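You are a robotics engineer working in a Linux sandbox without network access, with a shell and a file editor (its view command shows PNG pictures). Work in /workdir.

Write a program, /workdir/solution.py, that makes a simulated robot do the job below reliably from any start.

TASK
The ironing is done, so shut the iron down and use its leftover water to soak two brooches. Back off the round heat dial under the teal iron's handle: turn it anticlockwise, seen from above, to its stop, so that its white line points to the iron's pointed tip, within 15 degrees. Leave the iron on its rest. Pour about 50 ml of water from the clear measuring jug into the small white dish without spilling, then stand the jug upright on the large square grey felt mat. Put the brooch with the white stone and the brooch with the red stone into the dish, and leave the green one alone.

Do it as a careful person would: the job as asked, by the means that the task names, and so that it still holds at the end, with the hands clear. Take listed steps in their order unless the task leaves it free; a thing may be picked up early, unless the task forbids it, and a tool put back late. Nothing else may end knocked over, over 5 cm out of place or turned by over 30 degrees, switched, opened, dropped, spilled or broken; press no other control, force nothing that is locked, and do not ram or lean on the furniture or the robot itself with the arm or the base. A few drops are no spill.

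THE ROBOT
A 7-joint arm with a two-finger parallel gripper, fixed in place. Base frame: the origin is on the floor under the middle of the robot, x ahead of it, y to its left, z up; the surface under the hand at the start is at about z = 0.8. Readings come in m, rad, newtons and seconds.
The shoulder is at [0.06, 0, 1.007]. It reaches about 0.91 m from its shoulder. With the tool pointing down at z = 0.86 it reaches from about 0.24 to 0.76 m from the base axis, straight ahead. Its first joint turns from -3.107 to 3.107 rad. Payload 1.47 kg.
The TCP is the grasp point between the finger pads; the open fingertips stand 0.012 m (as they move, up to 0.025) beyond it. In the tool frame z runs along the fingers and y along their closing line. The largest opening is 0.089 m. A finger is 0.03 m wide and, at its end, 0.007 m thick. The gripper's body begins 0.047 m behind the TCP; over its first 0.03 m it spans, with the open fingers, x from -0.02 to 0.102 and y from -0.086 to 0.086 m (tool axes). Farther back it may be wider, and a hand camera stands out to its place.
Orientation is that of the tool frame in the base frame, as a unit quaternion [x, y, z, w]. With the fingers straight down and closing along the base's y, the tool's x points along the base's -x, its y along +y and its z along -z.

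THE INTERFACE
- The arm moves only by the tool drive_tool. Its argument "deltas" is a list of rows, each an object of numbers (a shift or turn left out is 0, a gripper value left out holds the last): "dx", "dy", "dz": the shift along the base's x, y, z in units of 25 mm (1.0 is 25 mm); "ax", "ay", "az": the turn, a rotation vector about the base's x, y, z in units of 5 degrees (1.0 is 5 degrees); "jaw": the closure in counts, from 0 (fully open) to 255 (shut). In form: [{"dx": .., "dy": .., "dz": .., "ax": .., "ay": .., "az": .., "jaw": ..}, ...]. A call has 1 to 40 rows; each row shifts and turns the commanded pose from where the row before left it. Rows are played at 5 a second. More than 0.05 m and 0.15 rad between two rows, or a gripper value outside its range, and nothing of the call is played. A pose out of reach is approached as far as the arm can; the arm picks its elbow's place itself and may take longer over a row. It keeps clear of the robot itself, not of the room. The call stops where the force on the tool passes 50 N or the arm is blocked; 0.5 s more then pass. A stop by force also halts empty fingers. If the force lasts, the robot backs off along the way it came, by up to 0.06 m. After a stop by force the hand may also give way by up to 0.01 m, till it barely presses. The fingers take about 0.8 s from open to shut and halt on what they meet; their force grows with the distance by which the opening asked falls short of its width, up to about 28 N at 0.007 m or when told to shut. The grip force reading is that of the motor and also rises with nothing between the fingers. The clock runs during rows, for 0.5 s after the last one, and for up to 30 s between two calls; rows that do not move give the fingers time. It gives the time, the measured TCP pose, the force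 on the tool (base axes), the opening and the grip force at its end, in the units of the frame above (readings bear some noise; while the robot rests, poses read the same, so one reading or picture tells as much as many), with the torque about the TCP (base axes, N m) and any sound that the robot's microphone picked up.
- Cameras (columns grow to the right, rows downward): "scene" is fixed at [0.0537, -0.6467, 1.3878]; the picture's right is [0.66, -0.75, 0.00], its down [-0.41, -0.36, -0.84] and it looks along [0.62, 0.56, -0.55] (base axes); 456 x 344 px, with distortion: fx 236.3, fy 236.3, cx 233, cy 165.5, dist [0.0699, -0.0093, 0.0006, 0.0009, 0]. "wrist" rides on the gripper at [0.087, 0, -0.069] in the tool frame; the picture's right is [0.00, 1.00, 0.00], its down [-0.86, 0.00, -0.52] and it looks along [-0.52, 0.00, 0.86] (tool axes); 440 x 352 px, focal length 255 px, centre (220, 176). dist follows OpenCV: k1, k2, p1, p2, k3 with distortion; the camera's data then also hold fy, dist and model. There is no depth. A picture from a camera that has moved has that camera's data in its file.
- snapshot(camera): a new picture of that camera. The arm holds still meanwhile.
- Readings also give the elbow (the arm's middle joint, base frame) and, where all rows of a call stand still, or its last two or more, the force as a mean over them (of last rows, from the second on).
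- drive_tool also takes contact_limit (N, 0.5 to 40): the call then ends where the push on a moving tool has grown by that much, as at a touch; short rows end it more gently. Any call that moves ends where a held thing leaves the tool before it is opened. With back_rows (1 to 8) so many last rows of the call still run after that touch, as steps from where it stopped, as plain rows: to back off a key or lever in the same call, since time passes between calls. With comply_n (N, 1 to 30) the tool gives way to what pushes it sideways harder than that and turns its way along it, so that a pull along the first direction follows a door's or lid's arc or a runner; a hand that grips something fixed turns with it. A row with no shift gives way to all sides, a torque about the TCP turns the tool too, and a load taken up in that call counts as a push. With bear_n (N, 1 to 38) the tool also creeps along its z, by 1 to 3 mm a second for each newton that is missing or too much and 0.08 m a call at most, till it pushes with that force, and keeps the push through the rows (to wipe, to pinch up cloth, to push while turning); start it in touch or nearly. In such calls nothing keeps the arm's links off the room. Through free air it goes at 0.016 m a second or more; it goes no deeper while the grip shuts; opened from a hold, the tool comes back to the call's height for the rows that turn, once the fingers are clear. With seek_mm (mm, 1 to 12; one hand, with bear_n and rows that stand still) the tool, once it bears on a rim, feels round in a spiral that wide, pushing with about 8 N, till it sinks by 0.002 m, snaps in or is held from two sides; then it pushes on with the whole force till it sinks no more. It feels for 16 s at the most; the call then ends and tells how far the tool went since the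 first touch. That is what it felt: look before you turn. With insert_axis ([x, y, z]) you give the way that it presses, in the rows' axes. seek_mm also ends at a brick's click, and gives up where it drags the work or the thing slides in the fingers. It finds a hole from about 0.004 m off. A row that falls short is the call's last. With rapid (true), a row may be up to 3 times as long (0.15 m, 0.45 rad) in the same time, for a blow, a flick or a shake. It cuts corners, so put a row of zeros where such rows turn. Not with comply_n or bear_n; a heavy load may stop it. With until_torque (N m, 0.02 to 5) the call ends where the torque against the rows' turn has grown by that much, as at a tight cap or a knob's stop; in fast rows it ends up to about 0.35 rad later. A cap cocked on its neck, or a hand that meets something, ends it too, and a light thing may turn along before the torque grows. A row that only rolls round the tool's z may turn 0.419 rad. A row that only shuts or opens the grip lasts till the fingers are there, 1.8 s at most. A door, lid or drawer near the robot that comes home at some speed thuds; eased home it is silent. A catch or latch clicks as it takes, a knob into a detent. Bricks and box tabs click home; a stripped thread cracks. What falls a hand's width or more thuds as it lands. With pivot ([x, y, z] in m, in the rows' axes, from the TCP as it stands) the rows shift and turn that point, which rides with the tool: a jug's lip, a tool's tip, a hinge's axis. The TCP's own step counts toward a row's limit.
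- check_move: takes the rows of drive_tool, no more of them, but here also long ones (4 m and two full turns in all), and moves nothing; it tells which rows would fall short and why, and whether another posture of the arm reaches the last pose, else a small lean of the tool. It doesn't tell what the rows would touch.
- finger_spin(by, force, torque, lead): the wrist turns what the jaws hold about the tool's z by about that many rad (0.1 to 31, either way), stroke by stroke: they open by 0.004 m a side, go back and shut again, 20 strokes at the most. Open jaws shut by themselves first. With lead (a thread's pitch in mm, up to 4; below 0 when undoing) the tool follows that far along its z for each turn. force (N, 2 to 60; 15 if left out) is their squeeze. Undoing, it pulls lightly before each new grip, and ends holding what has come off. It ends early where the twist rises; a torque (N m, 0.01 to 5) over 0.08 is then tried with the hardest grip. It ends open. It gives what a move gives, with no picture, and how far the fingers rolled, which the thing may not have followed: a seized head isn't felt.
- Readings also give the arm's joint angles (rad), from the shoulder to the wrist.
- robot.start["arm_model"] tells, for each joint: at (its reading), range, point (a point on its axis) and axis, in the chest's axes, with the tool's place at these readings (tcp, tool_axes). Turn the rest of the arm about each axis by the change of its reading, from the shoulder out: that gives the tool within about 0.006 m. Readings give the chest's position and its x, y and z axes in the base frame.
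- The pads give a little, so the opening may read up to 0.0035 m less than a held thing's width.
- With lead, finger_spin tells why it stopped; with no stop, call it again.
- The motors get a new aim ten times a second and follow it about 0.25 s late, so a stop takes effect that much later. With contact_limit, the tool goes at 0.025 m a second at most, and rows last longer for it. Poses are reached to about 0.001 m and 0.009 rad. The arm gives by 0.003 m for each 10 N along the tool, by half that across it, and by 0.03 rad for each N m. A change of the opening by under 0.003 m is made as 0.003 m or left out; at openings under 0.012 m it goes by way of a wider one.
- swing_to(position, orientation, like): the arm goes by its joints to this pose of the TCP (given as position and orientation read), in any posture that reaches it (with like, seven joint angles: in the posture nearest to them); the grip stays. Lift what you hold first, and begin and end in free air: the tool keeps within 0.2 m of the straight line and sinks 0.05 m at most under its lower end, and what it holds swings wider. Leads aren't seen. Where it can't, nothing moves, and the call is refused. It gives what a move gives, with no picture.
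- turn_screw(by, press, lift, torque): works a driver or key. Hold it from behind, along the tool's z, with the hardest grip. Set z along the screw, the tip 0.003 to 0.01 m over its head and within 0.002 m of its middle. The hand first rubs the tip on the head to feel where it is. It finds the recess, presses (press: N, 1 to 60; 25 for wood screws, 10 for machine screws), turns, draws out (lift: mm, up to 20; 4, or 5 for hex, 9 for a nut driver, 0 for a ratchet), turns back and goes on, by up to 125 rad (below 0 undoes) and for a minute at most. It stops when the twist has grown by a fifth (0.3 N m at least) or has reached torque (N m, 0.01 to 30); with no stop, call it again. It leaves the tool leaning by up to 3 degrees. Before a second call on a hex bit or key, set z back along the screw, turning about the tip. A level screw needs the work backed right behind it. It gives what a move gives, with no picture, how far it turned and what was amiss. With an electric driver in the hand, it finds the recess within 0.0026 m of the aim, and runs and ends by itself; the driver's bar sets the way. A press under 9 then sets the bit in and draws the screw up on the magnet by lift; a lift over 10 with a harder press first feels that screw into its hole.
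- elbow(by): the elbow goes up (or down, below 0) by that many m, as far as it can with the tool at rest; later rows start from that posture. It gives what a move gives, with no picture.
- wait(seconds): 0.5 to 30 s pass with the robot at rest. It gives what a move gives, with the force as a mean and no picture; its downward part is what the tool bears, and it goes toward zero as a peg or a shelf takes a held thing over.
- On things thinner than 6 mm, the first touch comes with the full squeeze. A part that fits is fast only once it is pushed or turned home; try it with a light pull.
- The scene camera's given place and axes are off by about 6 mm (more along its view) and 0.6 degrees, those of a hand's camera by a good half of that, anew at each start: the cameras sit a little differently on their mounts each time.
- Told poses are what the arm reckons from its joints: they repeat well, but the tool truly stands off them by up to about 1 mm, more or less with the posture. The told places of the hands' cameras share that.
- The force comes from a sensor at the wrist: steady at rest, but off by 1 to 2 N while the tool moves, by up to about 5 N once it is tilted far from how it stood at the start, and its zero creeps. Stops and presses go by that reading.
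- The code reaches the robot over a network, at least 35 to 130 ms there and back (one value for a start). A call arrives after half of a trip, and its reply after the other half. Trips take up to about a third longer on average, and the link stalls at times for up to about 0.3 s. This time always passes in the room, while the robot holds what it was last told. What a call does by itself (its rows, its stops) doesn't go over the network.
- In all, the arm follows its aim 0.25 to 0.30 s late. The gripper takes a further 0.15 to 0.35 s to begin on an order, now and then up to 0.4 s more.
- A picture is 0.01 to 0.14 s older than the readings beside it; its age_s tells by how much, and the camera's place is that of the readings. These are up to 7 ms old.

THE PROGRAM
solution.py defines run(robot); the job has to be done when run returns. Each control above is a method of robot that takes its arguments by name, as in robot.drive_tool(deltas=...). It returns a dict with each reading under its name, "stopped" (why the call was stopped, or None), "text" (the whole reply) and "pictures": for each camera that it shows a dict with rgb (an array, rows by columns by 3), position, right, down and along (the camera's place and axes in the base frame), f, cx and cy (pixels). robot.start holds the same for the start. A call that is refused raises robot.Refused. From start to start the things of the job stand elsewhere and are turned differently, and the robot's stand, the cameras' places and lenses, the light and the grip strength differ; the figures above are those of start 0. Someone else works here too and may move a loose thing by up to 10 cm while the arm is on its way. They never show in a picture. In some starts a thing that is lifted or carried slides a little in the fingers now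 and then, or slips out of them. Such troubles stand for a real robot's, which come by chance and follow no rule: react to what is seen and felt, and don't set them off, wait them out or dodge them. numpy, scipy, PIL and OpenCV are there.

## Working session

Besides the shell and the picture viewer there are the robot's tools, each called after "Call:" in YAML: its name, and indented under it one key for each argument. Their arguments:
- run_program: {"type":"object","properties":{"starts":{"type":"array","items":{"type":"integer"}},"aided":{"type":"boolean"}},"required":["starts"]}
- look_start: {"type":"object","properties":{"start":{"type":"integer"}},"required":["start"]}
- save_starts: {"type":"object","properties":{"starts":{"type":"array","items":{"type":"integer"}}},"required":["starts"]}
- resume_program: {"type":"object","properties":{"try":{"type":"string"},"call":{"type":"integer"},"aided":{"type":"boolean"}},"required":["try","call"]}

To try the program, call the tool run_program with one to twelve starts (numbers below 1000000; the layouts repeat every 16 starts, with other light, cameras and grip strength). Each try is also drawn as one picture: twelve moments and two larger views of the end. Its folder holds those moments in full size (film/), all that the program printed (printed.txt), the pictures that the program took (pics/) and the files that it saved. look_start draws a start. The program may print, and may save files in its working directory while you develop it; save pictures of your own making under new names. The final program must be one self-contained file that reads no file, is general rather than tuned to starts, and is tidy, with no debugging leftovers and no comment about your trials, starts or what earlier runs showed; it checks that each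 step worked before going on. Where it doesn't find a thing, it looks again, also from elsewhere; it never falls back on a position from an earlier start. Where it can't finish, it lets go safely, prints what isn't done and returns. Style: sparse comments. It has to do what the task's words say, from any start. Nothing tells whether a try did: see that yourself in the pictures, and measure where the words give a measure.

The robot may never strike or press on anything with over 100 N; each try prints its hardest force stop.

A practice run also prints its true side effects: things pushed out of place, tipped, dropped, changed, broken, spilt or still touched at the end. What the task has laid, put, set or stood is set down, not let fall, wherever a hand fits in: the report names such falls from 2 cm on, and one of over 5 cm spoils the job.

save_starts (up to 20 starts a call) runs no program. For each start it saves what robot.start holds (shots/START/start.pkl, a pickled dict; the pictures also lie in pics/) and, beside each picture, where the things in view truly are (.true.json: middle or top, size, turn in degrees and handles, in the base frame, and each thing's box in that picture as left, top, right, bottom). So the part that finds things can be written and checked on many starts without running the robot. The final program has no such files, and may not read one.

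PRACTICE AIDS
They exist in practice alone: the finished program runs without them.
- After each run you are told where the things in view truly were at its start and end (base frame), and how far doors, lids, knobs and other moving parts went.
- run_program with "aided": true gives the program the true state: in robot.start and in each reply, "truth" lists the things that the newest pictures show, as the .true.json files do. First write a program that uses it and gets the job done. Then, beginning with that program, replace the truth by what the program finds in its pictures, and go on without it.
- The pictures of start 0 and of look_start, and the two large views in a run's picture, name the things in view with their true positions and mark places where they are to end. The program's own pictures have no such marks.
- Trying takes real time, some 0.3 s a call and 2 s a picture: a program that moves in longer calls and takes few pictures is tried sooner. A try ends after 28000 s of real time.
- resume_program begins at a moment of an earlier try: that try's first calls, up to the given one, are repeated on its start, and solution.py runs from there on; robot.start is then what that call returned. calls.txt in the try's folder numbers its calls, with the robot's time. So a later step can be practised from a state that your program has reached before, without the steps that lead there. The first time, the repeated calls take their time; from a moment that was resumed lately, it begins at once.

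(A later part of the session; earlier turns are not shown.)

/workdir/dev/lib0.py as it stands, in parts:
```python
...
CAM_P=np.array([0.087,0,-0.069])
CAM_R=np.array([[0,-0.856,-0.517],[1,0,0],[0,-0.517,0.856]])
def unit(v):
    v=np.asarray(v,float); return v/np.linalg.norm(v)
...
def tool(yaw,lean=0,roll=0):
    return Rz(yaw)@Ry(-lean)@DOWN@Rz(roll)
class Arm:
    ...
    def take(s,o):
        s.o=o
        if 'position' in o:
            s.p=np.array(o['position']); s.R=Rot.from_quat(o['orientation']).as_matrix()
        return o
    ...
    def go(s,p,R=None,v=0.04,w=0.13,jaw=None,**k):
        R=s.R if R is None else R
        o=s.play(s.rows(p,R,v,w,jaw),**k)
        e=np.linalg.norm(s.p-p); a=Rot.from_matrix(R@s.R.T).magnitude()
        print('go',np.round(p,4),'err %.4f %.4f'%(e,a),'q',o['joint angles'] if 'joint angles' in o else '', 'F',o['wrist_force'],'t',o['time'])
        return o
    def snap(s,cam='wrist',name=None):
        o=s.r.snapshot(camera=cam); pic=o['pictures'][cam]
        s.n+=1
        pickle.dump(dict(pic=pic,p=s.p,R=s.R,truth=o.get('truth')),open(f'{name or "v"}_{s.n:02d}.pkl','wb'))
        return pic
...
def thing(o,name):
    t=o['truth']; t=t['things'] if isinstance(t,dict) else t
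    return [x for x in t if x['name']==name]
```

Call:
run_program:
  starts: [0]
  aided: true

```text
start 0: the program ran to its end; ended at 23 s after 27 calls; force stops 0; side effects: none; picture: runs/002_start0/film.png
truly, at the start (base frame, m): iron heat dial middle [0.665, 0.24, 0.885], turned to 170.0 degrees (shut 0.0, open 270.0); measuring jug middle [0.613, 0.455, 0.872], turned -93.0 degrees; trinket dish middle [0.268, -0.125, 0.812], turned 97.0 degrees; pressing mat top [0.743, -0.16, 0.811], turned -90.0 degrees; hijab brooch middle [0.713, 0.04, 0.817], turned -90.0 degrees; hijab brooch middle [0.543, 0.06, 0.817], turned -90.0 degrees; iron middle [0.65, 0.24, 0.882], turned 0.0 degrees; iron rest middle [0.65, 0.24, 0.803], turned -90.0 degrees
truly, at the end (base frame, m): iron heat dial middle [0.665, 0.24, 0.885], turned to 170.0 degrees (shut 0.0, open 270.0); measuring jug middle [0.613, 0.455, 0.872], turned -93.0 degrees; trinket dish middle [0.268, -0.125, 0.812], turned 97.0 degrees; pressing mat top [0.743, -0.16, 0.811], turned -90.0 degrees; hijab brooch middle [0.713, 0.04, 0.817], turned -90.0 degrees; hijab brooch middle [0.543, 0.06, 0.817], turned -90.0 degrees; iron middle [0.65, 0.24, 0.882], turned 0.0 degrees; iron rest middle [0.65, 0.24, 0.803], turned -90.0 degrees; water spray trigger middle [0.789, 0.46, 0.98], turned to -0.0 degrees (shut 0.0, open 20.0); left table drawer middle [0.388, 0.162, 0.676], slid to 0.0 (shut 0.0, open 0.3); water spray middle [0.82, 0.46, 0.912], turned 0.0 degrees
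truly, parts that move: iron heat dial turns from 0 (shut) to 270 (open) degrees: 170 at the start, 170 to 170 on the way, 170 at the end; water spray trigger turns from 0 (shut) to 20 (open) degrees: -0 at the start, -0 to -0 on the way, -0 at the end; left table drawer slides from 0 (shut) to 300 (open) mm: 0 at the start, 0 to 0 on the way, 0 at the end
1.0, 0.0, 0.0], [0.0, 1.0, 0.0], [0.0, 0.0, 1.0]]
time: 23.1
position: [0.4535, 0.4274, 0.9251]
orientation: [-0.077, 0.888, 0.041, 0.451]
wrist_force: [0.1, 0.0, 2.0]
mean force: [0.14, -0.03, 1.95]
torque: [-0.06, 0.31, -0.04]
grip_width: 0.0888
grip_force: 0.0
joint angles: [-0.271, 1.267, 1.669, 2.234, -2.187, 1.677, -1.349]
elbow: [0.342, -0.0239, 1.0989]
chest position: [-0.0002, -0.0002, 1.0071]
chest axes: [[1.0, 0.0, 0.0], [0.0, 1.0, 0.0], [0.0, 0.0, 1.0]]
{'stopped': None, 'text': 'would fall short: row 1 (row 1: the arm is stretched; short by 0.12 m and 0.0 rad; no clear posture reaches the last pose from here)', 'would fall short': 'row 1 (row 1: the arm is stretched; short by 0.12 m and 0.0 rad; no clear posture reaches the last pose from here)', 'truth': [{'name': 'iron heat dial', 'centre': [0.665, 0.24, 0.885], 'handles': [[0.665, 0.24, 0.886]], 'moves': 'turns', 'axis': [0.0, 0.0, -1.0], 'pivot': [0.665, 0.24, 0.88], 'now': 170.0, 'shut_open': [0.0, 270.0]}, {'name': 'measuring jug', 'centre': [0.613, 0.455, 0.872], 'size': [0.173, 0.12, 0.145], 'yaw': -93.0, 'tilt': 0, 'foot_top_z': [0.8, 0.945], 'handles': [[0.609, 0.375, 0.88]]}, {'name': 'trinket dish', 'centre': [0.268, -0.125, 0.812], 'size': [0.11, 0.11, 0.024], 'yaw': 97.0, 'tilt': 0, 'foot_top_z': [0.8, 0.824]}, {'name': 'pressing mat', 'top': [0.743, -0.16, 0.811], 'size': [0.52, 0.52], 'yaw': -90.0}, {'name': 'hijab brooch', 'centre': [0.713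, 0.04, 0.817], 'size': [0.032, 0.03, 0.01], 'yaw': -90.0, 'tilt': 0, 'foot_top_z': [0.812, 0.822]}, {'name': 'hijab brooch', 'centre': [0.543, 0.06, 0.817], 'size': [0.032, 0.03, 0.01], 'yaw': -90.0, 'tilt': 0, 'foot_top_z': [0.812, 0.822]}, {'name': 'iron', 'centre': [0.65, 0.24, 0.882], 'size': [0.28, 0.115, 0.151], 'yaw': 0.0, 'tilt': 0, 'foot_top_z': [0.806, 0.957], 'handles': [[0.66, 0.24, 0.935]]}, {'name': 'iron rest', 'centre': [0.65, 0.24, 0.803], 'size': [0.14, 0.3, 0.006], 'yaw': -90.0, 'tilt': 0, 'foot_top_z': [0.8, 0.806]}, {'name': 'water spray trigger', 'centre': [0.789, 0.46, 0.98], 'handles': [[0.783, 0.46, 0.975]], 'moves': 'turns', 'axis': [0.0, -1.0, 0.0], 'pivot': [0.794, 0.46, 1.003], 'now': -0.0, 'shut_open': [0.0, 20.0]}, {'name': 'left table drawer', 'centre': [0.388, 0.162, 0.676], 'moves': 'slides', 'axis': [-1.0, 0.0, 0.0], 'now': 0.0, 'shut_open': [0.0, 0.3]}, {'name': 'water spray', 'centre': [0.82, 0.46, 0.912], 'size': [0.099, 0.052, 0.225], 'yaw': 0.0, 'tilt': 0, 'foot_top_z': [0.8, 1.025]}], 'pictures': {}}
```

```bash
cd /workdir; ls -R runs/002_start0; cut -c1-300 runs/002_start0/printed.txt; cat runs/002_start0/calls.txt | cut -c1-200
```

```text
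runs/002_start0:
calls.txt
film
film.png
pics
printed.txt
solution.py
v_01.pkl
v_02.pkl
v_03.pkl
v_04.pkl
v_05.pkl
v_06.pkl
v_07.pkl
v_08.pkl
v_09.pkl
v_10.pkl
v_11.pkl

runs/002_start0/film:
00_0s.png
01_0s.png
02_5s.png
03_5s.png
04_10s.png
05_10s.png
06_17s.png
07_17s.png
08_23s.png
09_23s.png
10_23s.png
11_23s.png

runs/002_start0/pics:
000_scene.json
000_scene.png
000_wrist.json
000_wrist.png
003_wrist.json
003_wrist.png
005_wrist.json
005_wrist.png
008_wrist.json
008_wrist.png
010_wrist.json
010_wrist.png
012_wrist.json
012_wrist.png
014_wrist.json
014_wrist.png
017_wrist.json
017_wrist.png
019_wrist.json
019_wrist.png
021_wrist.json
021_wrist.png
024_wrist.json
024_wrist.png
026_wrist.json
026_wrist.png
/workdir/runs/002_start0
[{'name': 'iron heat dial', 'centre': [0.665, 0.24, 0.885], 'handles': [[0.665, 0.24, 0.886]], 'moves': 'turns', 'axis': [0.0, 0.0, -1.0], 'pivot': [0.665, 0.24, 0.88], 'now': 170.0, 'shut_open': [0.0, 270.0]}, {'name': 'measuring jug', 'centre': [0.613, 0.455, 0.872], 'size': [0.173, 0.12, 0.145], 
go [0.3778 0.2675 1.1357] err 0.0004 0.0000 q [0.747, -0.188, -0.04, 1.759, -0.007, 1.571, -2.435] F [0.4, 0.1, 0.3] t 0.8
time: 0.8
position: [0.3775, 0.2676, 1.1354]
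orientation: [0.0, 1.0, 0.0, 0.0]
wrist_force: [0.4, 0.1, 0.3]
torque: [-0.01, 0.05, 0.0]
grip_width: 0.0888
grip_force: 0.0
joint angles: [0.747, -0.188, -0.04, 1.759, -0.007, 1.571, -2.435]
elbow: [0.0589, -0.0039, 1.3051]
joints allow a turn about the tool's z of: [5.585, -0.524]
chest position: [-0.0002, -0.0002, 1.0071]
chest axes: [[1.0, 0.0, 0.0], [0.0, 1.0, 0.0], [0.0, 0.0, 1.0]]
dict_keys(['stopped', 'text', 'time', 'position', 'orientation', 'wrist_force', 'torque', 'grip_width', 'grip_force', 'joint angles', 'elbow', "joints allow a turn about the tool's z of", 'chest position', 'chest axes', 'truth', 'pictures']) dict_keys([])
go [0.6743 0.24   1.0552] err 0.0967 0.1137 q [0.415, 0.869, -0.101, 0.389, 0.192, 2.119, -2.721] F [0.2, 0.5, -0.4] t 2.9
go [0.665  0.1642 1.0156] err 0.0663 0.7996 q [-0.272, 1.309, 2.089, 1.026, -1.477, 2.131, -3.058] F [-0.1, 0.8, 0.1] t 5.0
go [0.665  0.2    0.9603] err 0.0953 0.8493 q [-0.239, 1.356, 2.176, 1.025, -1.574, 2.187, -3.065] F [0.5, 0.6, -0.3] t 5.8
go [0.665  0.1766 0.9421] err 0.1136 1.0349 q [-0.243, 1.388, 2.218, 1.052, -1.614, 2.203, -3.058] F [0.6, 0.2, -0.2] t 6.7
go [0.665  0.0607 0.9731] err 0.1638 1.0230 q [-0.251, 1.396, 2.224, 1.063, -1.609, 2.196, -3.063] F [0.5, 0.3, 0.1] t 7.6
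go [0.6461 0.2073 0.9516] err 0.0667 0.3857 q [-0.436, 1.484, 2.15, 1.337, -1.532, 1.99, -3.06] F [1.1, 0.4, 0.1] t 8.7
go [0.5764 0.1889 1.0213] err 0.0008 0.0095 q [-0.688, 1.597, 2.189, 1.869, -1.613, 1.897, -2.532] F [0.5, 0.1, 0.4] t 10.1
go [0.5296 0.4068 1.047 ] err 0.0014 0.0064 q [-0.005, 1.306, 2.033, 1.258, -1.562, 1.979, -2.372] F [0.5, -0.2, 0.5] t 12.0
go [0.6168 0.4564 1.0717] err 0.0728 0.3849 q [0.592, 1.119, 1.826, 0.229, -1.702, 2.068, -2.77] F [0.6, -0.2, 0.0] t 14.1
go [0.4717 0.4036 1.0035] err 0.0011 0.0046 q [-0.325, 1.335, 1.957, 1.944, -1.695, 1.702, -1.869] F [0.6, 0.1, 0.8] t 17.0
go [0.4535 0.4269 0.925 ] err 0.0006 0.0062 q [-0.271, 1.267, 1.669, 2.234, -2.189, 1.679, -1.347] F [0.1, -0.1, 1.9] t 18.4
time: 20.1
position: [0.4535, 0.4274, 0.9251]
orientation: [-0.076, 0.888, 0.04, 0.451]
wrist_force: [0.2, 0.0, 1.9]
mean force: [0.1, -0.04, 1.97]
torque: [-0.06, 0.31, -0.04]
grip_width: 0.0888
grip_force: 0.1
joint angles: [-0.271, 1.267, 1.669, 2.234, -2.187, 1.677, -1.349]
elbow: [0.342, -0.0239, 1.0989]
chest position: [-0.0002, -0.0002, 1.0071]
chest axes: [[1.0, 0.0, 0.0], [0.0, 1.0, 0.0], [0.0, 0.0, 1.0]]
time: 21.6
position: [0.4535, 0.4274, 0.9251]
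orientation: [-0.077, 0.888, 0.041, 0.451]
wrist_force: [0.1, 0.1, 2.0]
mean force: [0.12, -0.02, 1.97]
torque: [-0.07, 0.31, -0.05]
grip_width: 0.0888
grip_force: 0.0
joint angles: [-0.271, 1.267, 1.669, 2.234, -2.187, 1.677, -1.349]
elbow: [0.342, -0.0239, 1.0989]
chest position: [-0.0002, -0.0002, 1.0071]
chest axes: [[1.0, 0.0, 0.0], [0.0, 1.0, 0.0], [0.0, 0.0, 1.0]]
time: 23.1
position: [0.4535, 0.4274, 0.9251]
orientation: [-0.077, 0.888, 0.041, 0.451]
wrist_force: [0.1, 0.0, 2.0]
mean force: [0.14, -0.03, 1.95]
torque: [-0.06, 0.31, -0.04]
grip_width: 0.0888
grip_force: 0.0
joint angles: [-0.271, 1.267, 1.669, 2.234, -2.187, 1.677, -1.349]
elbow: [0.342, -0.0239, 1.0989]
chest position: [-0.0002, -0.0002, 1.0071]
chest axes: [[1.0, 0.0, 0.0], [0.0, 1.0, 0.0], [0.0, 0.0, 1.0]]
{'stopped': None, 'text': 'would fall short: row 1 (row 1: the arm is stretched; short by 0.12 m and 0.0 rad; no clear posture reaches the last pose from here)', 'would fall short': 'row 1 (row 1: the arm is stretched; short by 0.12 m and 0.0 rad; no clear posture reaches the last pose from here)', 
1 0.8 s drive_tool
2 2.9 s drive_tool
3 2.9 s snapshot
4 5.0 s drive_tool
5 5.0 s snapshot
6 5.8 s drive_tool
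7 5.9 s snapshot
8 6.7 s drive_tool
9 6.8 s snapshot
10 7.6 s drive_tool
11 7.7 s snapshot
12 8.7 s drive_tool
13 8.7 s snapshot
14 10.1 s drive_tool
15 10.2 s snapshot
16 12.0 s drive_tool
17 12.0 s snapshot
18 14.1 s drive_tool
19 14.2 s snapshot
20 17.0 s drive_tool
21 17.0 s snapshot
22 18.4 s drive_tool
23 18.5 s snapshot
24 20.1 s wait
25 21.6 s wait
26 23.1 s wait
27 23.2 s check_move
```

View /workdir/runs/002_start0/film.png

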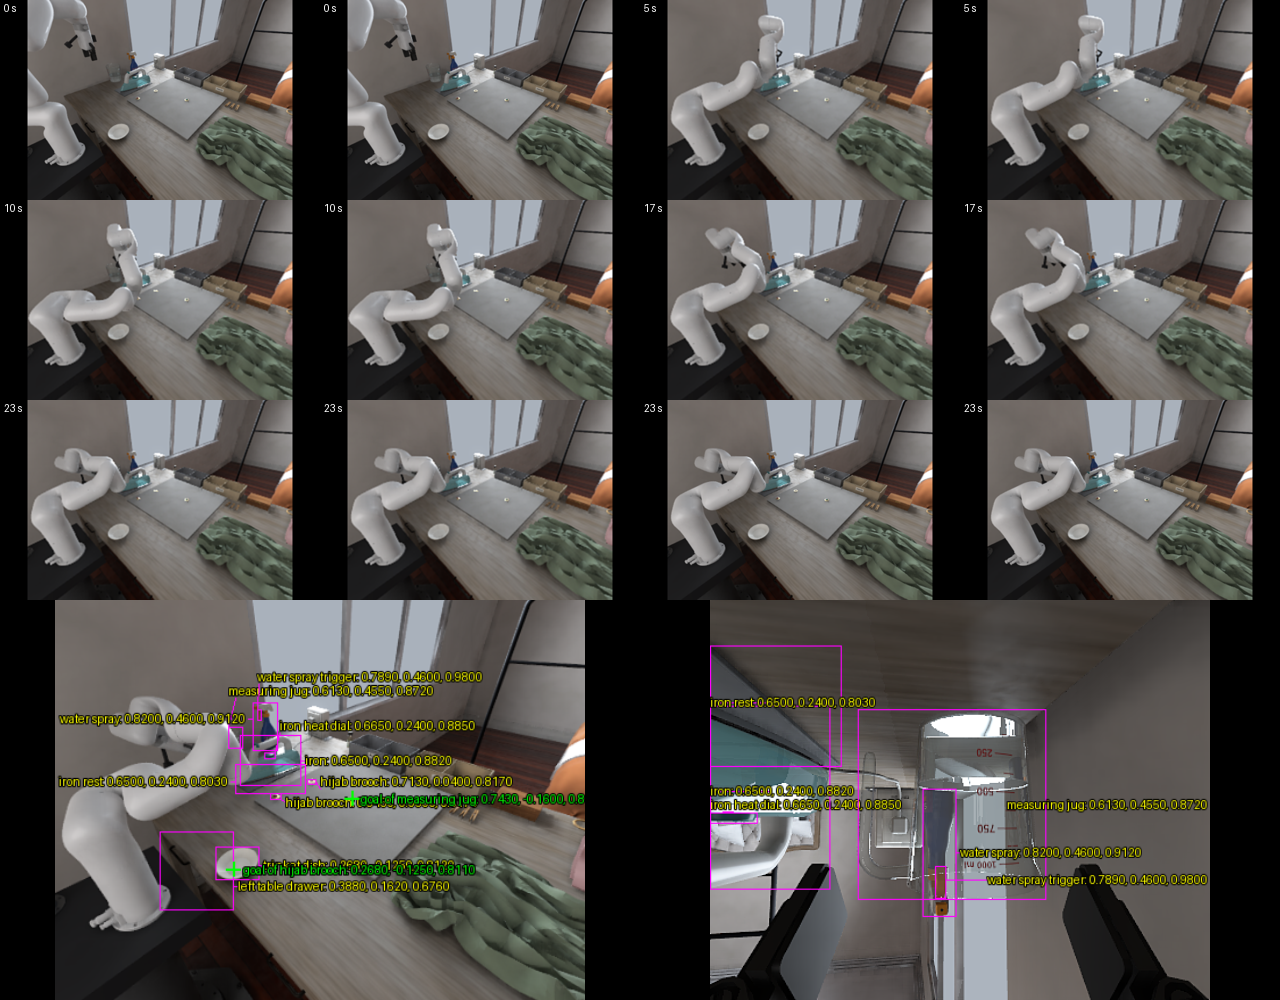

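```bash
cd /workdir; cat > dev/mo.py <<'E'
import sys, numpy as np, cv2, glob
from PIL import Image
def montage(ims,out,cols=3,scale=1,labels=None):
    h=max(i.shape[0] for i in ims); w=max(i.shape[1] for i in ims)
    t=[]
    for k,i in enumerate(ims):
        if i.ndim==2: i=np.dstack([i]*3)
        c=np.zeros((h,w,3),np.uint8); c[:i.shape[0],:i.shape[1]]=i[...,:3]
        c=cv2.resize(c,None,fx=scale,fy=scale,interpolation=cv2.INTER_CUBIC)
        if labels: cv2.putText(c,str(labels[k]),(4,16),0,0.5,(255,255,0),1)
        t.append(c)
    while len(t)%cols: t.append(np.zeros_like(t[0]))
    Image.fromarray(np.vstack([np.hstack(t[i:i+cols]) for i in range(0,len(t),cols)])).save(out)
if __name__=='__main__':
    out,cols,scale=sys.argv[1],int(sys.argv[2]),float(sys.argv[3]); fs=sys.argv[4:]
    montage([np.array(Image.open(f).convert('RGB')) for f in fs],out,cols,scale,[f.replace('runs/','').replace('pics/','') for f in fs])
E
python3 dev/mo.py out/a.png 3 1.4 runs/002_start0/pics/0{03,05,08,10,12,14}_wrist.png;python3 dev/mo.py out/b.png 3 1.4 runs/002_start0/pics/0{17,19,21,24,26}_wrist.png
```

```text
(no output)
```

View /workdir/out/a.png

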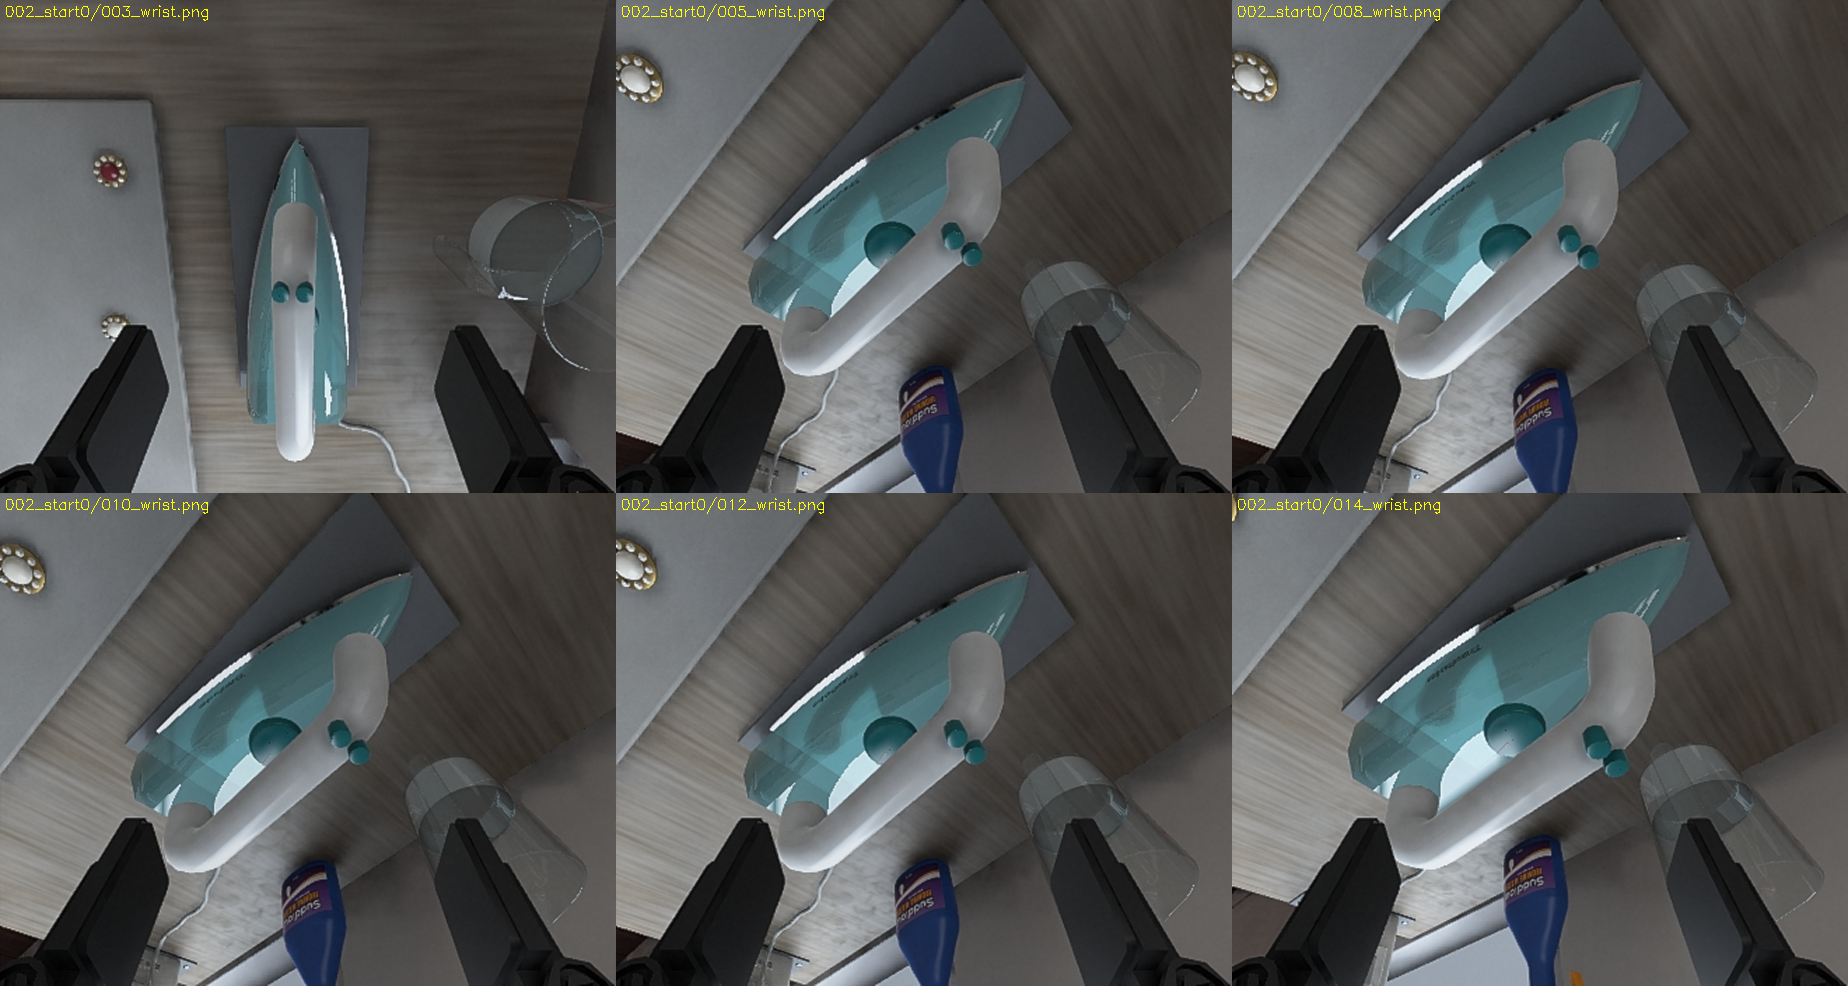

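View /workdir/out/b.png

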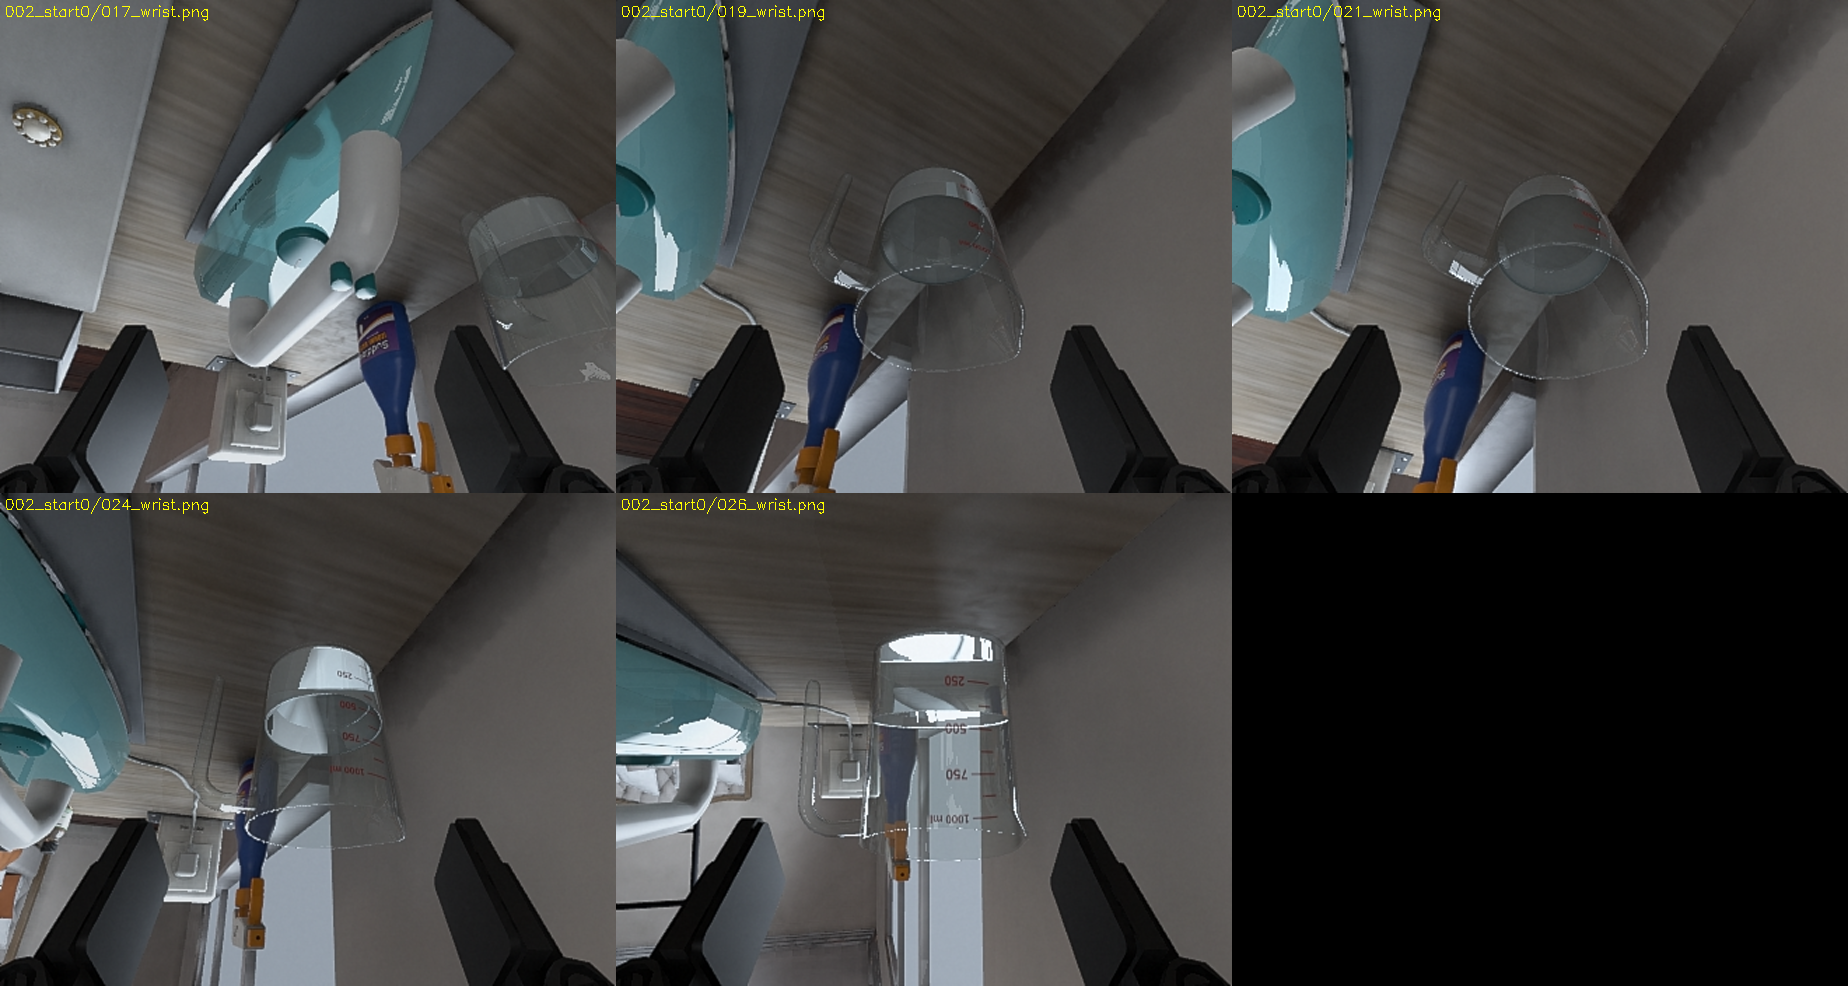

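```bash
cd /workdir; cat > dev/kin0.py <<'E'
class Kin:
    def __init__(s,start):
        m=start['arm_model']
        s.at=np.array(m['at']); s.lim=np.array(m['range'])
        o=np.array(start['chest position']); 
        s.pt=np.array(m['point'])+o; s.ax=np.array([unit(a) for a in m['axis']])
        s.tcp=np.array(m['tcp'])+o; s.R0=Rot.from_matrix(np.array(m['tool_axes']).T).as_matrix()
        s.K=np.array([[[0,-a[2],a[1]],[a[2],0,-a[0]],[-a[1],a[0],0]] for a in s.ax]); s.K2=s.K@s.K
    def fk(s,q):
        d=q-s.at
        E=np.eye(3)+np.sin(d)[:,None,None]*s.K+(1-np.cos(d))[:,None,None]*s.K2
        R=np.eye(3); t=np.zeros(3); P=np.empty((7,3)); A=np.empty((7,3))
        for i in range(7):
            P[i]=R@s.pt[i]+t; A[i]=R@s.ax[i]
            R=R@E[i]; t=P[i]-R@s.pt[i]
        return R@s.tcp+t,R@s.R0,P,A
    def ik(s,p,R,q,it=60,w3=0.5):
        q=np.array(q,float)
        for k in range(it):
            x,X,P,A=s.fk(q)
            e=np.r_[p-x,0.3*Rot.from_matrix(R@X.T).as_rotvec()]
            J=np.vstack([np.cross(A,x-P).T,0.3*A.T])
            Ji=J.T@np.linalg.inv(J@J.T+2e-5*np.eye(6))
            z=np.zeros(7); z[2]=-w3*q[2]
            dq=Ji@e+(np.eye(7)-Ji@J)@z*(k<it-10)
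            m=np.abs(dq).max()
            q=np.clip(q+dq*min(1,0.4/max(m,1e-9)),s.lim[:,0]+0.08,s.lim[:,1]-0.08)
            if m<2e-4: break
        return q,np.linalg.norm(e)
    def solve(s,p,R,q0=None):
        az=np.arctan2(p[1],p[0]-0.06); best=None
        seeds=[[az,0.3,0,1.6,j5,1.3,j7] for j5 in (0,-1.2,1.2) for j7 in (0,-2,2)]
        for sd in ([] if q0 is None else [q0])+seeds:
            q,e=s.ik(p,R,sd)
            if e<1e-3:
                c=abs(q[2])+0.3*abs(q[4])+0.1*abs(q[6])+(0 if q0 is None else 0.2*np.abs(q-q0).max())
                if best is None or c<best[0]: best=(c,q)
        return None if best is None else best[1]
E
cat > dev/t1.py <<'E'
exec(open('dev/lib0.py').read()); exec(open('dev/kin0.py').read())
np.set_printoptions(precision=3,suppress=True,linewidth=200)
st=pickle.load(open('shots/0/start.pkl','rb'))
K=Kin(st)
print(K.fk(np.array([-0.271, 1.267, 1.669, 2.234, -2.187, 1.677, -1.349]))[0], '[0.4535, 0.4274, 0.9251]')
print(K.fk(np.zeros(7)))
for y in (0.19,0.29):
  for lean in (45,60,75,85):
    for yaw in (30,45,60,75,90,105,120,135):
        t=time.time()
        q=K.solve(np.array([0.665,y,0.89]),tool(yaw,lean,180))
        print(y,lean,yaw,q, None if q is None else K.fk(q)[2][[3,4]].ravel())
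E
python3 dev/t1.py
```

```text
[0.453 0.427 0.926] [0.4535, 0.4274, 0.9251]
(array([-0.041, -0.   ,  1.889]), array([[-1.,  0.,  0.],
       [-0., -1.,  0.],
       [ 0.,  0.,  1.]]), array([[ 0.06 , -0.   ,  1.007],
       [ 0.06 , -0.   ,  1.007],
       [ 0.06 , -0.   ,  1.3  ],
       [ 0.112, -0.   ,  1.3  ],
       [ 0.035, -0.   ,  1.643],
       [ 0.035, -0.   ,  1.643],
       [-0.041, -0.   ,  1.74 ]]), array([[ 0.,  0.,  1.],
       [ 0.,  1.,  0.],
       [ 0., -0.,  1.],
       [-0.,  1., -0.],
       [ 0., -0.,  1.],
       [-0.,  1., -0.],
       [ 0.,  0.,  1.]]))
0.19 45 30 [ 0.386  0.384  0.     1.977  1.577  0.097 -1.674] [0.207 0.06  1.259 0.481 0.171 1.07 ]
0.19 45 45 [ 0.282  0.374  0.     1.98   1.386  0.354 -1.745] [0.21  0.043 1.261 0.495 0.126 1.074]
0.19 45 60 [ 0.187  0.412  0.001  1.907  1.208  0.61  -1.824] [0.222 0.031 1.254 0.521 0.087 1.078]
0.19 45 75 [ 0.115  0.493  0.     1.767  1.047  0.862 -1.905] [0.244 0.021 1.24  0.555 0.057 1.082]
0.19 45 90 [ 0.069  0.611  0.     1.565  0.905  1.112 -1.985] [0.27  0.014 1.217 0.595 0.037 1.086]
0.19 45 105 [ 0.049  0.765  0.     1.293  0.783  1.369 -2.063] [0.3   0.012 1.182 0.639 0.029 1.09 ]
0.19 45 120 [ 0.05   0.987  0.     0.898  0.684  1.659 -2.126] [0.333 0.014 1.125 0.682 0.031 1.093]
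0.19 45 135 None None
0.19 60 30 [ 0.121  0.531  0.001  2.203 -0.565 -0.684  0.247] [0.252 0.023 1.233 0.457 0.049 0.95 ]
0.19 60 45 [-0.03   0.641  0.001  1.951 -1.199 -0.742  0.596] [ 0.277 -0.007  1.211  0.522 -0.014  0.959]
0.19 60 60 [-0.084  0.816  0.001  1.571 -1.664 -0.906  0.905] [ 0.308 -0.021  1.169  0.598 -0.045  0.973]
0.19 60 75 [ 0.042  0.537  0.     1.797  1.354  1.008 -2.188] [0.255 0.008 1.232 0.555 0.021 1.052]
0.19 60 90 [-0.004  0.681  0.     1.556  1.143  1.259 -2.171] [ 0.285 -0.001  1.202  0.602 -0.002  1.051]
0.19 60 105 [-0.021  0.876  0.     1.219  0.983  1.529 -2.159] [ 0.319 -0.006  1.154  0.654 -0.012  1.05 ]
0.19 60 120 [-0.019  1.241  0.     0.572  0.896  1.89  -2.075] [ 0.354 -0.006  1.052  0.705 -0.013  1.045]
0.19 60 135 None None
0.19 75 30 [ 0.14   0.713  0.001  2.184 -0.421 -1.084  0.102] [0.289 0.032 1.194 0.445 0.054 0.881]
0.19 75 45 [-0.017  0.789  0.001  1.989 -0.914 -1.069  0.295] [ 0.305 -0.004  1.176  0.499 -0.008  0.884]
0.19 75 60 [-0.099  0.933 -0.001  1.641 -1.351 -1.124  0.574] [ 0.325 -0.027  1.139  0.573 -0.051  0.892]
0.19 75 75 [-0.112  1.176 -0.001  1.099 -1.679 -1.29   0.901] [ 0.349 -0.033  1.071  0.658 -0.068  0.908]
0.19 75 90 [-0.064  0.787  0.     1.524  1.334  1.441 -2.304] [ 0.304 -0.016  1.177  0.608 -0.035  1.003]
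0.19 75 105 [-0.074  1.014  0.     1.127  1.167  1.699 -2.212] [ 0.336 -0.02   1.118  0.665 -0.045  0.998]
0.19 75 120 None None
0.19 75 135 None None
0.19 85 30 [ 0.151  0.858  0.001  2.103 -0.383 -1.316  0.067] [0.313 0.038 1.159 0.449 0.059 0.836]
0.19 85 45 [ 0.001  0.92  -0.001  1.928 -0.826 -1.279  0.216] [0.325 0.    1.143 0.498 0.    0.838]
0.19 85 60 [-0.089  1.046  0.001  1.6   -1.222 -1.29   0.464] [ 0.339 -0.025  1.108  0.569 -0.045  0.844]
0.19 85 75 [-0.11   1.285 -0.001  1.046 -1.529 -1.402  0.813] [ 0.354 -0.033  1.039  0.654 -0.066  0.86 ]
0.19 85 90 [-0.092  0.874  0.001  1.488  1.444  1.573 -2.366] [ 0.317 -0.024  1.155  0.612 -0.051  0.966]
0.19 85 105 [-0.097  1.117  0.     1.057  1.289  1.811 -2.225] [ 0.345 -0.028  1.088  0.669 -0.059  0.958]
0.19 85 120 None None
0.19 85 135 None None
0.29 45 30 [ 0.252  0.482  0.197  2.044 -0.023 -0.157 -0.109] [0.233 0.055 1.243 0.463 0.183 1.011]
0.29 45 45 [ 0.475  0.471  0.001  1.86   1.351  0.222 -1.568] [0.22  0.082 1.244 0.488 0.22  1.064]
0.29 45 60 [ 0.38   0.488  0.001  1.811  1.225  0.483 -1.692] [0.23  0.068 1.241 0.516 0.182 1.071]
0.29 45 75 [ 0.3    0.551  0.     1.693  1.082  0.744 -1.789] [0.249 0.058 1.229 0.551 0.152 1.076]
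0.29 45 90 [ 0.242  0.659  0.001  1.502  0.947  1.007 -1.874] [0.274 0.053 1.207 0.592 0.132 1.081]
0.29 45 105 [ 0.209  0.815  0.     1.225  0.828  1.28  -1.948] [0.304 0.052 1.17  0.637 0.122 1.084]
0.29 45 120 [ 0.195  1.073  0.     0.761  0.734  1.606 -1.987] [0.337 0.055 1.101 0.681 0.123 1.086]
0.29 45 135 None None
0.29 60 30 [ 0.382  0.579  0.001  2.117 -0.214 -0.608  0.105] [0.249 0.076 1.224 0.451 0.157 0.948]
0.29 60 45 [ 0.192  0.656  0.001  1.935 -0.943 -0.64   0.511] [0.276 0.042 1.207 0.517 0.089 0.956]
0.29 60 60 [ 0.101  0.82   0.001  1.563 -1.537 -0.779  0.917] [0.309 0.025 1.169 0.599 0.055 0.973]
0.29 60 75 [ 0.239  0.575  0.     1.741  1.459  0.87  -2.139] [0.258 0.048 1.224 0.553 0.12  1.049]
0.29 60 90 [ 0.175  0.707  0.     1.524  1.23   1.13  -2.107] [0.286 0.04  1.196 0.6   0.096 1.047]
0.29 60 105 [ 0.142  0.898  0.     1.193  1.057  1.411 -2.081] [0.319 0.037 1.149 0.651 0.084 1.046]
0.29 60 120 [ 0.117  1.364  0.043  0.373  0.928  1.815 -1.918] [0.355 0.037 1.016 0.703 0.08  1.036]
0.29 60 135 None None
0.29 75 30 [ 0.39   0.755  0.001  2.085 -0.151 -1.01   0.046] [0.281 0.091 1.185 0.443 0.158 0.881]
0.29 75 45 [ 0.215  0.806  0.001  1.958 -0.668 -0.999  0.239] [0.302 0.053 1.172 0.496 0.095 0.883]
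0.29 75 60 [ 0.097  0.93   0.001  1.655 -1.162 -1.027  0.525] [0.325 0.026 1.14  0.57  0.05  0.89 ]
0.29 75 75 [ 0.055  1.163 -0.001  1.128 -1.567 -1.163  0.892] [0.349 0.016 1.075 0.657 0.032 0.908]
0.29 75 90 [ 0.117  0.794  0.     1.515  1.451  1.31  -2.279] [0.304 0.029 1.175 0.607 0.064 1.002]
0.29 75 105 [ 0.09   1.014  0.     1.134  1.258  1.568 -2.17 ] [0.335 0.025 1.117 0.663 0.054 0.995]
0.29 75 120 None None
0.29 75 135 None None
0.29 85 30 [ 0.395  0.896  0.001  1.999 -0.135 -1.24   0.032] [0.301 0.1   1.149 0.448 0.162 0.836]
0.29 85 45 [ 0.23   0.938  0.001  1.885 -0.594 -1.216  0.176] [0.32  0.061 1.138 0.496 0.102 0.837]
0.29 85 60 [ 0.111  1.046  0.001  1.607 -1.031 -1.208  0.415] [0.338 0.031 1.108 0.566 0.056 0.842]
0.29 85 75 [ 0.058  1.269 -0.001  1.083 -1.404 -1.284  0.779] [0.355 0.017 1.044 0.652 0.034 0.858]
0.29 85 90 [ 0.088  0.873  0.001  1.491  1.572  1.446 -2.36 ] [0.317 0.023 1.155 0.611 0.049 0.965]
0.29 85 105 [ 0.066  1.108  0.     1.079  1.386  1.678 -2.205] [0.345 0.019 1.091 0.668 0.04  0.956]
0.29 85 120 None None
0.29 85 135 None None
```

```bash
cd /workdir; cat > dev/e2.py <<'E'
def look(a,K,target,dist,yaw,pitch,roll,name,swing=False):
    R=tool(yaw,pitch-31.1 if roll==0 else pitch+31.1,roll)
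    p=np.asarray(target)-R@CAM_R[:,2]*dist-R@CAM_P
    q0=np.array(a.o['joint angles'])
    q=K.solve(p,R,q0)
    print('look',name,yaw,pitch,np.round(p,3),None if q is None else np.round(q,2))
    if q is None: return
    if swing:
        try:
            o=a.take(a.r.swing_to(position=list(map(float,p)),orientation=list(map(float,Rot.from_matrix(R).as_quat())),like=list(map(float,q))))
            print(' swing',o['joint angles'],o['time'],np.round(a.p-p,4))
        except a.r.Refused as e: print('refused',e); return
    else: a.go(p,R)
    return a.snap('wrist',name)
def run(robot):
    a=Arm(robot); K=Kin(robot.start)
    d=np.array(thing(robot.start,'iron heat dial')[0]['centre'])
    j=np.array(thing(robot.start,'measuring jug')[0]['centre'])
    look(a,K,d,0.33,90,60,0,'iron',True)
    look(a,K,d,0.2,90,60,0,'iron')
    look(a,K,d,0.2,90,88,0,'iron')
    look(a,K,d,0.15,90,80,0,'iron')
    look(a,K,d,0.28,90,88,0,'iron')
    look(a,K,d,0.2,70,80,0,'iron')
    look(a,K,d,0.2,105,80,0,'iron')
    look(a,K,d,0.33,90,60,0,'iron')
    look(a,K,d,0.3,90,30,180,'iron',True)
    look(a,K,d,0.2,90,30,180,'iron')
    look(a,K,d,0.2,90,45,180,'iron')
    look(a,K,d,0.16,90,45,180,'iron')
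    look(a,K,d,0.2,65,40,180,'iron')
    look(a,K,d,0.25,65,0,180,'iron')
    look(a,K,d-[0.05,0,0],0.28,0,-15,180,'iron')
    look(a,K,j,0.28,30,-10,180,'jug')
    look(a,K,j,0.22,30,-5,180,'jug')
    look(a,K,j,0.35,30,0,180,'jug')
    look(a,K,j,0.28,70,20,180,'jug')
    look(a,K,j,0.28,90,35,180,'jug')
E
cat dev/lib0.py dev/kin0.py dev/e2.py > solution.py
```

```text
(no output)
```

Call:
run_program:
  starts: [0]
  aided: true

```text
start 0: the program ran to its end; ended at 43 s after 40 calls; force stops 0; side effects: none; picture: runs/003_start0/film.png
truly, at the start (base frame, m): iron heat dial middle [0.665, 0.24, 0.885], turned to 170.0 degrees (shut 0.0, open 270.0); measuring jug middle [0.613, 0.455, 0.872], turned -93.0 degrees; trinket dish middle [0.268, -0.125, 0.812], turned 97.0 degrees; pressing mat top [0.743, -0.16, 0.811], turned -90.0 degrees; hijab brooch middle [0.713, 0.04, 0.817], turned -90.0 degrees; hijab brooch middle [0.543, 0.06, 0.817], turned -90.0 degrees; iron middle [0.65, 0.24, 0.882], turned 0.0 degrees; iron rest middle [0.65, 0.24, 0.803], turned -90.0 degrees
truly, at the end (base frame, m): iron heat dial middle [0.665, 0.24, 0.885], turned to 170.0 degrees (shut 0.0, open 270.0); measuring jug middle [0.613, 0.455, 0.872], turned -93.0 degrees; trinket dish middle [0.268, -0.125, 0.812], turned 97.0 degrees; pressing mat top [0.743, -0.16, 0.811], turned -90.0 degrees; hijab brooch middle [0.713, 0.04, 0.817], turned -90.0 degrees; hijab brooch middle [0.543, 0.06, 0.817], turned -90.0 degrees; iron middle [0.65, 0.24, 0.882], turned 0.0 degrees; iron rest middle [0.65, 0.24, 0.803], turned -90.0 degrees; water spray trigger middle [0.789, 0.46, 0.98], turned to -0.0 degrees (shut 0.0, open 20.0);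 water spray middle [0.82, 0.46, 0.912], turned 0.0 degrees; iron cord middle [0.924, 0.335, 0.814]; left table drawer middle [0.388, 0.162, 0.676], slid to 0.0 (shut 0.0, open 0.3)
truly, parts that move: iron heat dial turns from 0 (shut) to 270 (open) degrees: 170 at the start, 170 to 170 on the way, 170 at the end; water spray trigger turns from 0 (shut) to 20 (open) degrees: -0 at the start, -0 to -0 on the way, -0 at the end; left table drawer slides from 0 (shut) to 300 (open) mm: 0 at the start, 0 to 0 on the way, 0 at the end
0315] err 0.0014 0.0036 q [-0.073, 0.471, -0.014, 1.299, 0.517, 1.438, 1.398] F [1.6, 1.6, -1.0] t 18.2
look iron 90 30 [0.665 0.108 1.035] [-0.17  0.54  0.    1.4   1.04  1.54 -1.97]
 swing [-0.211, 0.539, 0.058, 1.401, 1.014, 1.518, -1.963] 22.8 [-0.0002  0.0004 -0.0002]
look iron 90 30 [0.665 0.158 0.949] [-0.07  0.6   0.    1.53  1.1   1.37 -2.1 ]
go [0.665  0.1585 0.9487] err 0.0013 0.0059 q [-0.113, 0.607, 0.052, 1.525, 1.079, 1.354, -2.096] F [3.1, 1.7, -1.2] t 24.1
look iron 90 45 [0.665 0.145 0.925] [-0.15  0.75  0.    1.5   1.29  1.53 -2.26]
go [0.665  0.1447 0.9255] err 0.0008 0.0049 q [-0.234, 0.752, 0.117, 1.503, 1.229, 1.487, -2.248] F [2.8, 2.2, -0.9] t 25.4
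look iron 90 45 [0.665 0.173 0.897] [-0.1   0.79  0.    1.52  1.32  1.48 -2.3 ]
go [0.665  0.173  0.8972] err 0.0007 0.0066 q [-0.194, 0.782, 0.136, 1.531, 1.255, 1.41, -2.293] F [3.2, 2.5, -0.9] t 26.6
look iron 65 40 [0.626 0.157 0.934] [-0.04  0.32  0.    2.1   1.64  1.06 -2.36]
go [0.6264 0.1572 0.9336] err 0.0005 0.0006 q [-0.178, 0.321, 0.155, 2.096, 1.613, 1.021, -2.367] F [2.5, 1.9, -0.3] t 28.1
look iron 65 0 [0.649 0.205 1.031] [ 0.21  0.25  0.    1.69  0.54  0.93 -1.19]
go [0.6486 0.2049 1.031 ] err 0.0012 0.0087 q [0.126, 0.255, 0.089, 1.682, 0.515, 0.932, -1.178] F [1.8, 0.8, -0.2] t 30.8
look iron 0 -15 [0.623 0.24  1.065] [ 0.44  0.26 -0.    1.52 -0.13  1.12  0.49]
go [0.6232 0.24   1.065 ] err 0.0005 0.0044 q [0.476, 0.258, -0.038, 1.515, -0.127, 1.117, 0.485] F [0.2, -0.3, 1.1] t 33.4
look jug 30 -10 [0.606 0.451 1.052] [ 0.71  0.56 -0.    1.15 -0.08  1.07  0.21]
go [0.6065 0.4512 1.052 ] err 0.0010 0.0049 q [0.632, 0.565, 0.124, 1.143, -0.162, 1.08, 0.253] F [1.0, 0.1, 0.5] t 35.2
look jug 30 -5 [0.588 0.441 0.991] [ 0.71  0.43 -0.    1.57 -0.13  0.7   0.27]
go [0.5883 0.4408 0.9909] err 0.0016 0.0053 q [0.621, 0.435, 0.113, 1.564, -0.199, 0.71, 0.316] F [0.9, -0.2, 0.7] t 37.2
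look jug 30 0 [0.58  0.436 1.118] [ 0.73  0.3  -0.    1.44 -0.14  0.88  0.26]
go [0.5795 0.4357 1.118 ] err 0.0007 0.0063 q [0.618, 0.3, 0.131, 1.438, -0.185, 0.878, 0.281] F [1.3, 0.2, 0.8] t 38.9
look jug 70 20 [0.58  0.364 1.024] [ 0.5   0.17  0.    1.93  1.13  0.6  -1.56]
go [0.58   0.3643 1.0241] err 0.0009 0.0041 q [0.089, 0.187, 0.449, 1.946, 1.051, 0.538, -1.522] F [2.5, 1.4, -0.3] t 40.8
look jug 90 35 [0.613 0.322 0.994] [ 0.22  0.43  0.    1.72  1.32  1.17 -2.06]
go [0.613  0.3224 0.994 ] err 0.0014 0.0066 q [-0.072, 0.452, 0.363, 1.735, 1.196, 1.052, -2.018] F [3.2, 1.8, -0.8] t 42.4
```

```bash
cd /workdir; head -20 runs/003_start0/printed.txt; ls runs/003_start0/pics/*wrist.png | sed -n 2,10p | xargs python3 dev/mo.py out/a.png 3 1.4; ls runs/003_start0/pics/*wrist.png | sed -n '11,$p' | xargs python3 dev/mo.py out/b.png 4 1.1
```

```text
look iron 90 60 [0.665 0.064 1.031] [-0.08  0.48  0.    1.29  0.51  1.44  1.4 ]
 swing [-0.059, 0.476, -0.033, 1.285, 0.518, 1.447, 1.398] 5.1 [ 0.0004 -0.0002  0.0003]
look iron 90 60 [0.665 0.176 0.967] [0.12 0.5  0.   1.45 0.54 1.19 1.48]
go [0.665  0.1763 0.9665] err 0.0006 0.0061 q [0.101, 0.499, 0.021, 1.449, 0.534, 1.187, 1.489] F [1.9, 0.8, -0.8] t 6.8
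look iron 90 88 [0.665 0.145 0.927] [-0.07  0.61  0.    1.53  1.04  1.32  1.04]
go [0.665  0.1454 0.9271] err 0.0006 0.0091 q [-0.182, 0.618, 0.141, 1.543, 0.976, 1.274, 1.056] F [2.9, 2.3, -1.2] t 8.4
look iron 90 80 [0.665 0.201 0.931] [0.06 0.57 0.   1.54 0.95 1.18 1.18]
go [0.665  0.2015 0.9312] err 0.0004 0.0061 q [-0.033, 0.572, 0.131, 1.546, 0.878, 1.141, 1.213] F [2.7, 1.6, -1.1] t 9.7
look iron 90 88 [0.665 0.065 0.93 ] [-0.22  0.65  0.    1.45  0.97  1.44  1.01]
go [0.665  0.0655 0.9298] err 0.0010 0.0032 q [-0.284, 0.656, 0.096, 1.459, 0.922, 1.41, 1.023] F [2.9, 1.9, -0.8] t 12.0
look iron 70 80 [0.635 0.157 0.94 ] [0.05 0.29 0.   1.95 1.12 0.88 1.22]
go [0.635  0.1575 0.9398] err 0.0007 0.0024 q [-0.07, 0.291, 0.133, 1.953, 1.091, 0.853, 1.229] F [2.4, 1.2, -0.5] t 14.1
look iron 105 80 [0.688 0.155 0.94 ] [-0.04  0.85  0.    1.04  0.8   1.57  1.14]
go [0.6877 0.1552 0.9398] err 0.0009 0.0054 q [-0.11, 0.85, 0.143, 1.052, 0.705, 1.532, 1.175] F [2.6, 2.1, -1.3] t 16.6
look iron 90 60 [0.665 0.064 1.031] [-0.08  0.48  0.    1.29  0.51  1.44  1.4 ]
go [0.665  0.0636 1.0315] err 0.0014 0.0036 q [-0.073, 0.471, -0.014, 1.299, 0.517, 1.438, 1.398] F [1.6, 1.6, -1.0] t 18.2
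look iron 90 30 [0.665 0.108 1.035] [-0.17  0.54  0.    1.4   1.04  1.54 -1.97]
 swing [-0.211, 0.539, 0.058, 1.401, 1.014, 1.518, -1.963] 22.8 [-0.0002  0.0004 -0.0002]
look iron 90 30 [0.665 0.158 0.949] [-0.07  0.6   0.    1.53  1.1   1.37 -2.1 ]
go [0.665  0.1585 0.9487] err 0.0013 0.0059 q [-0.113, 0.607, 0.052, 1.525, 1.079, 1.354, -2.096] F [3.1, 1.7, -1.2] t 24.1
```

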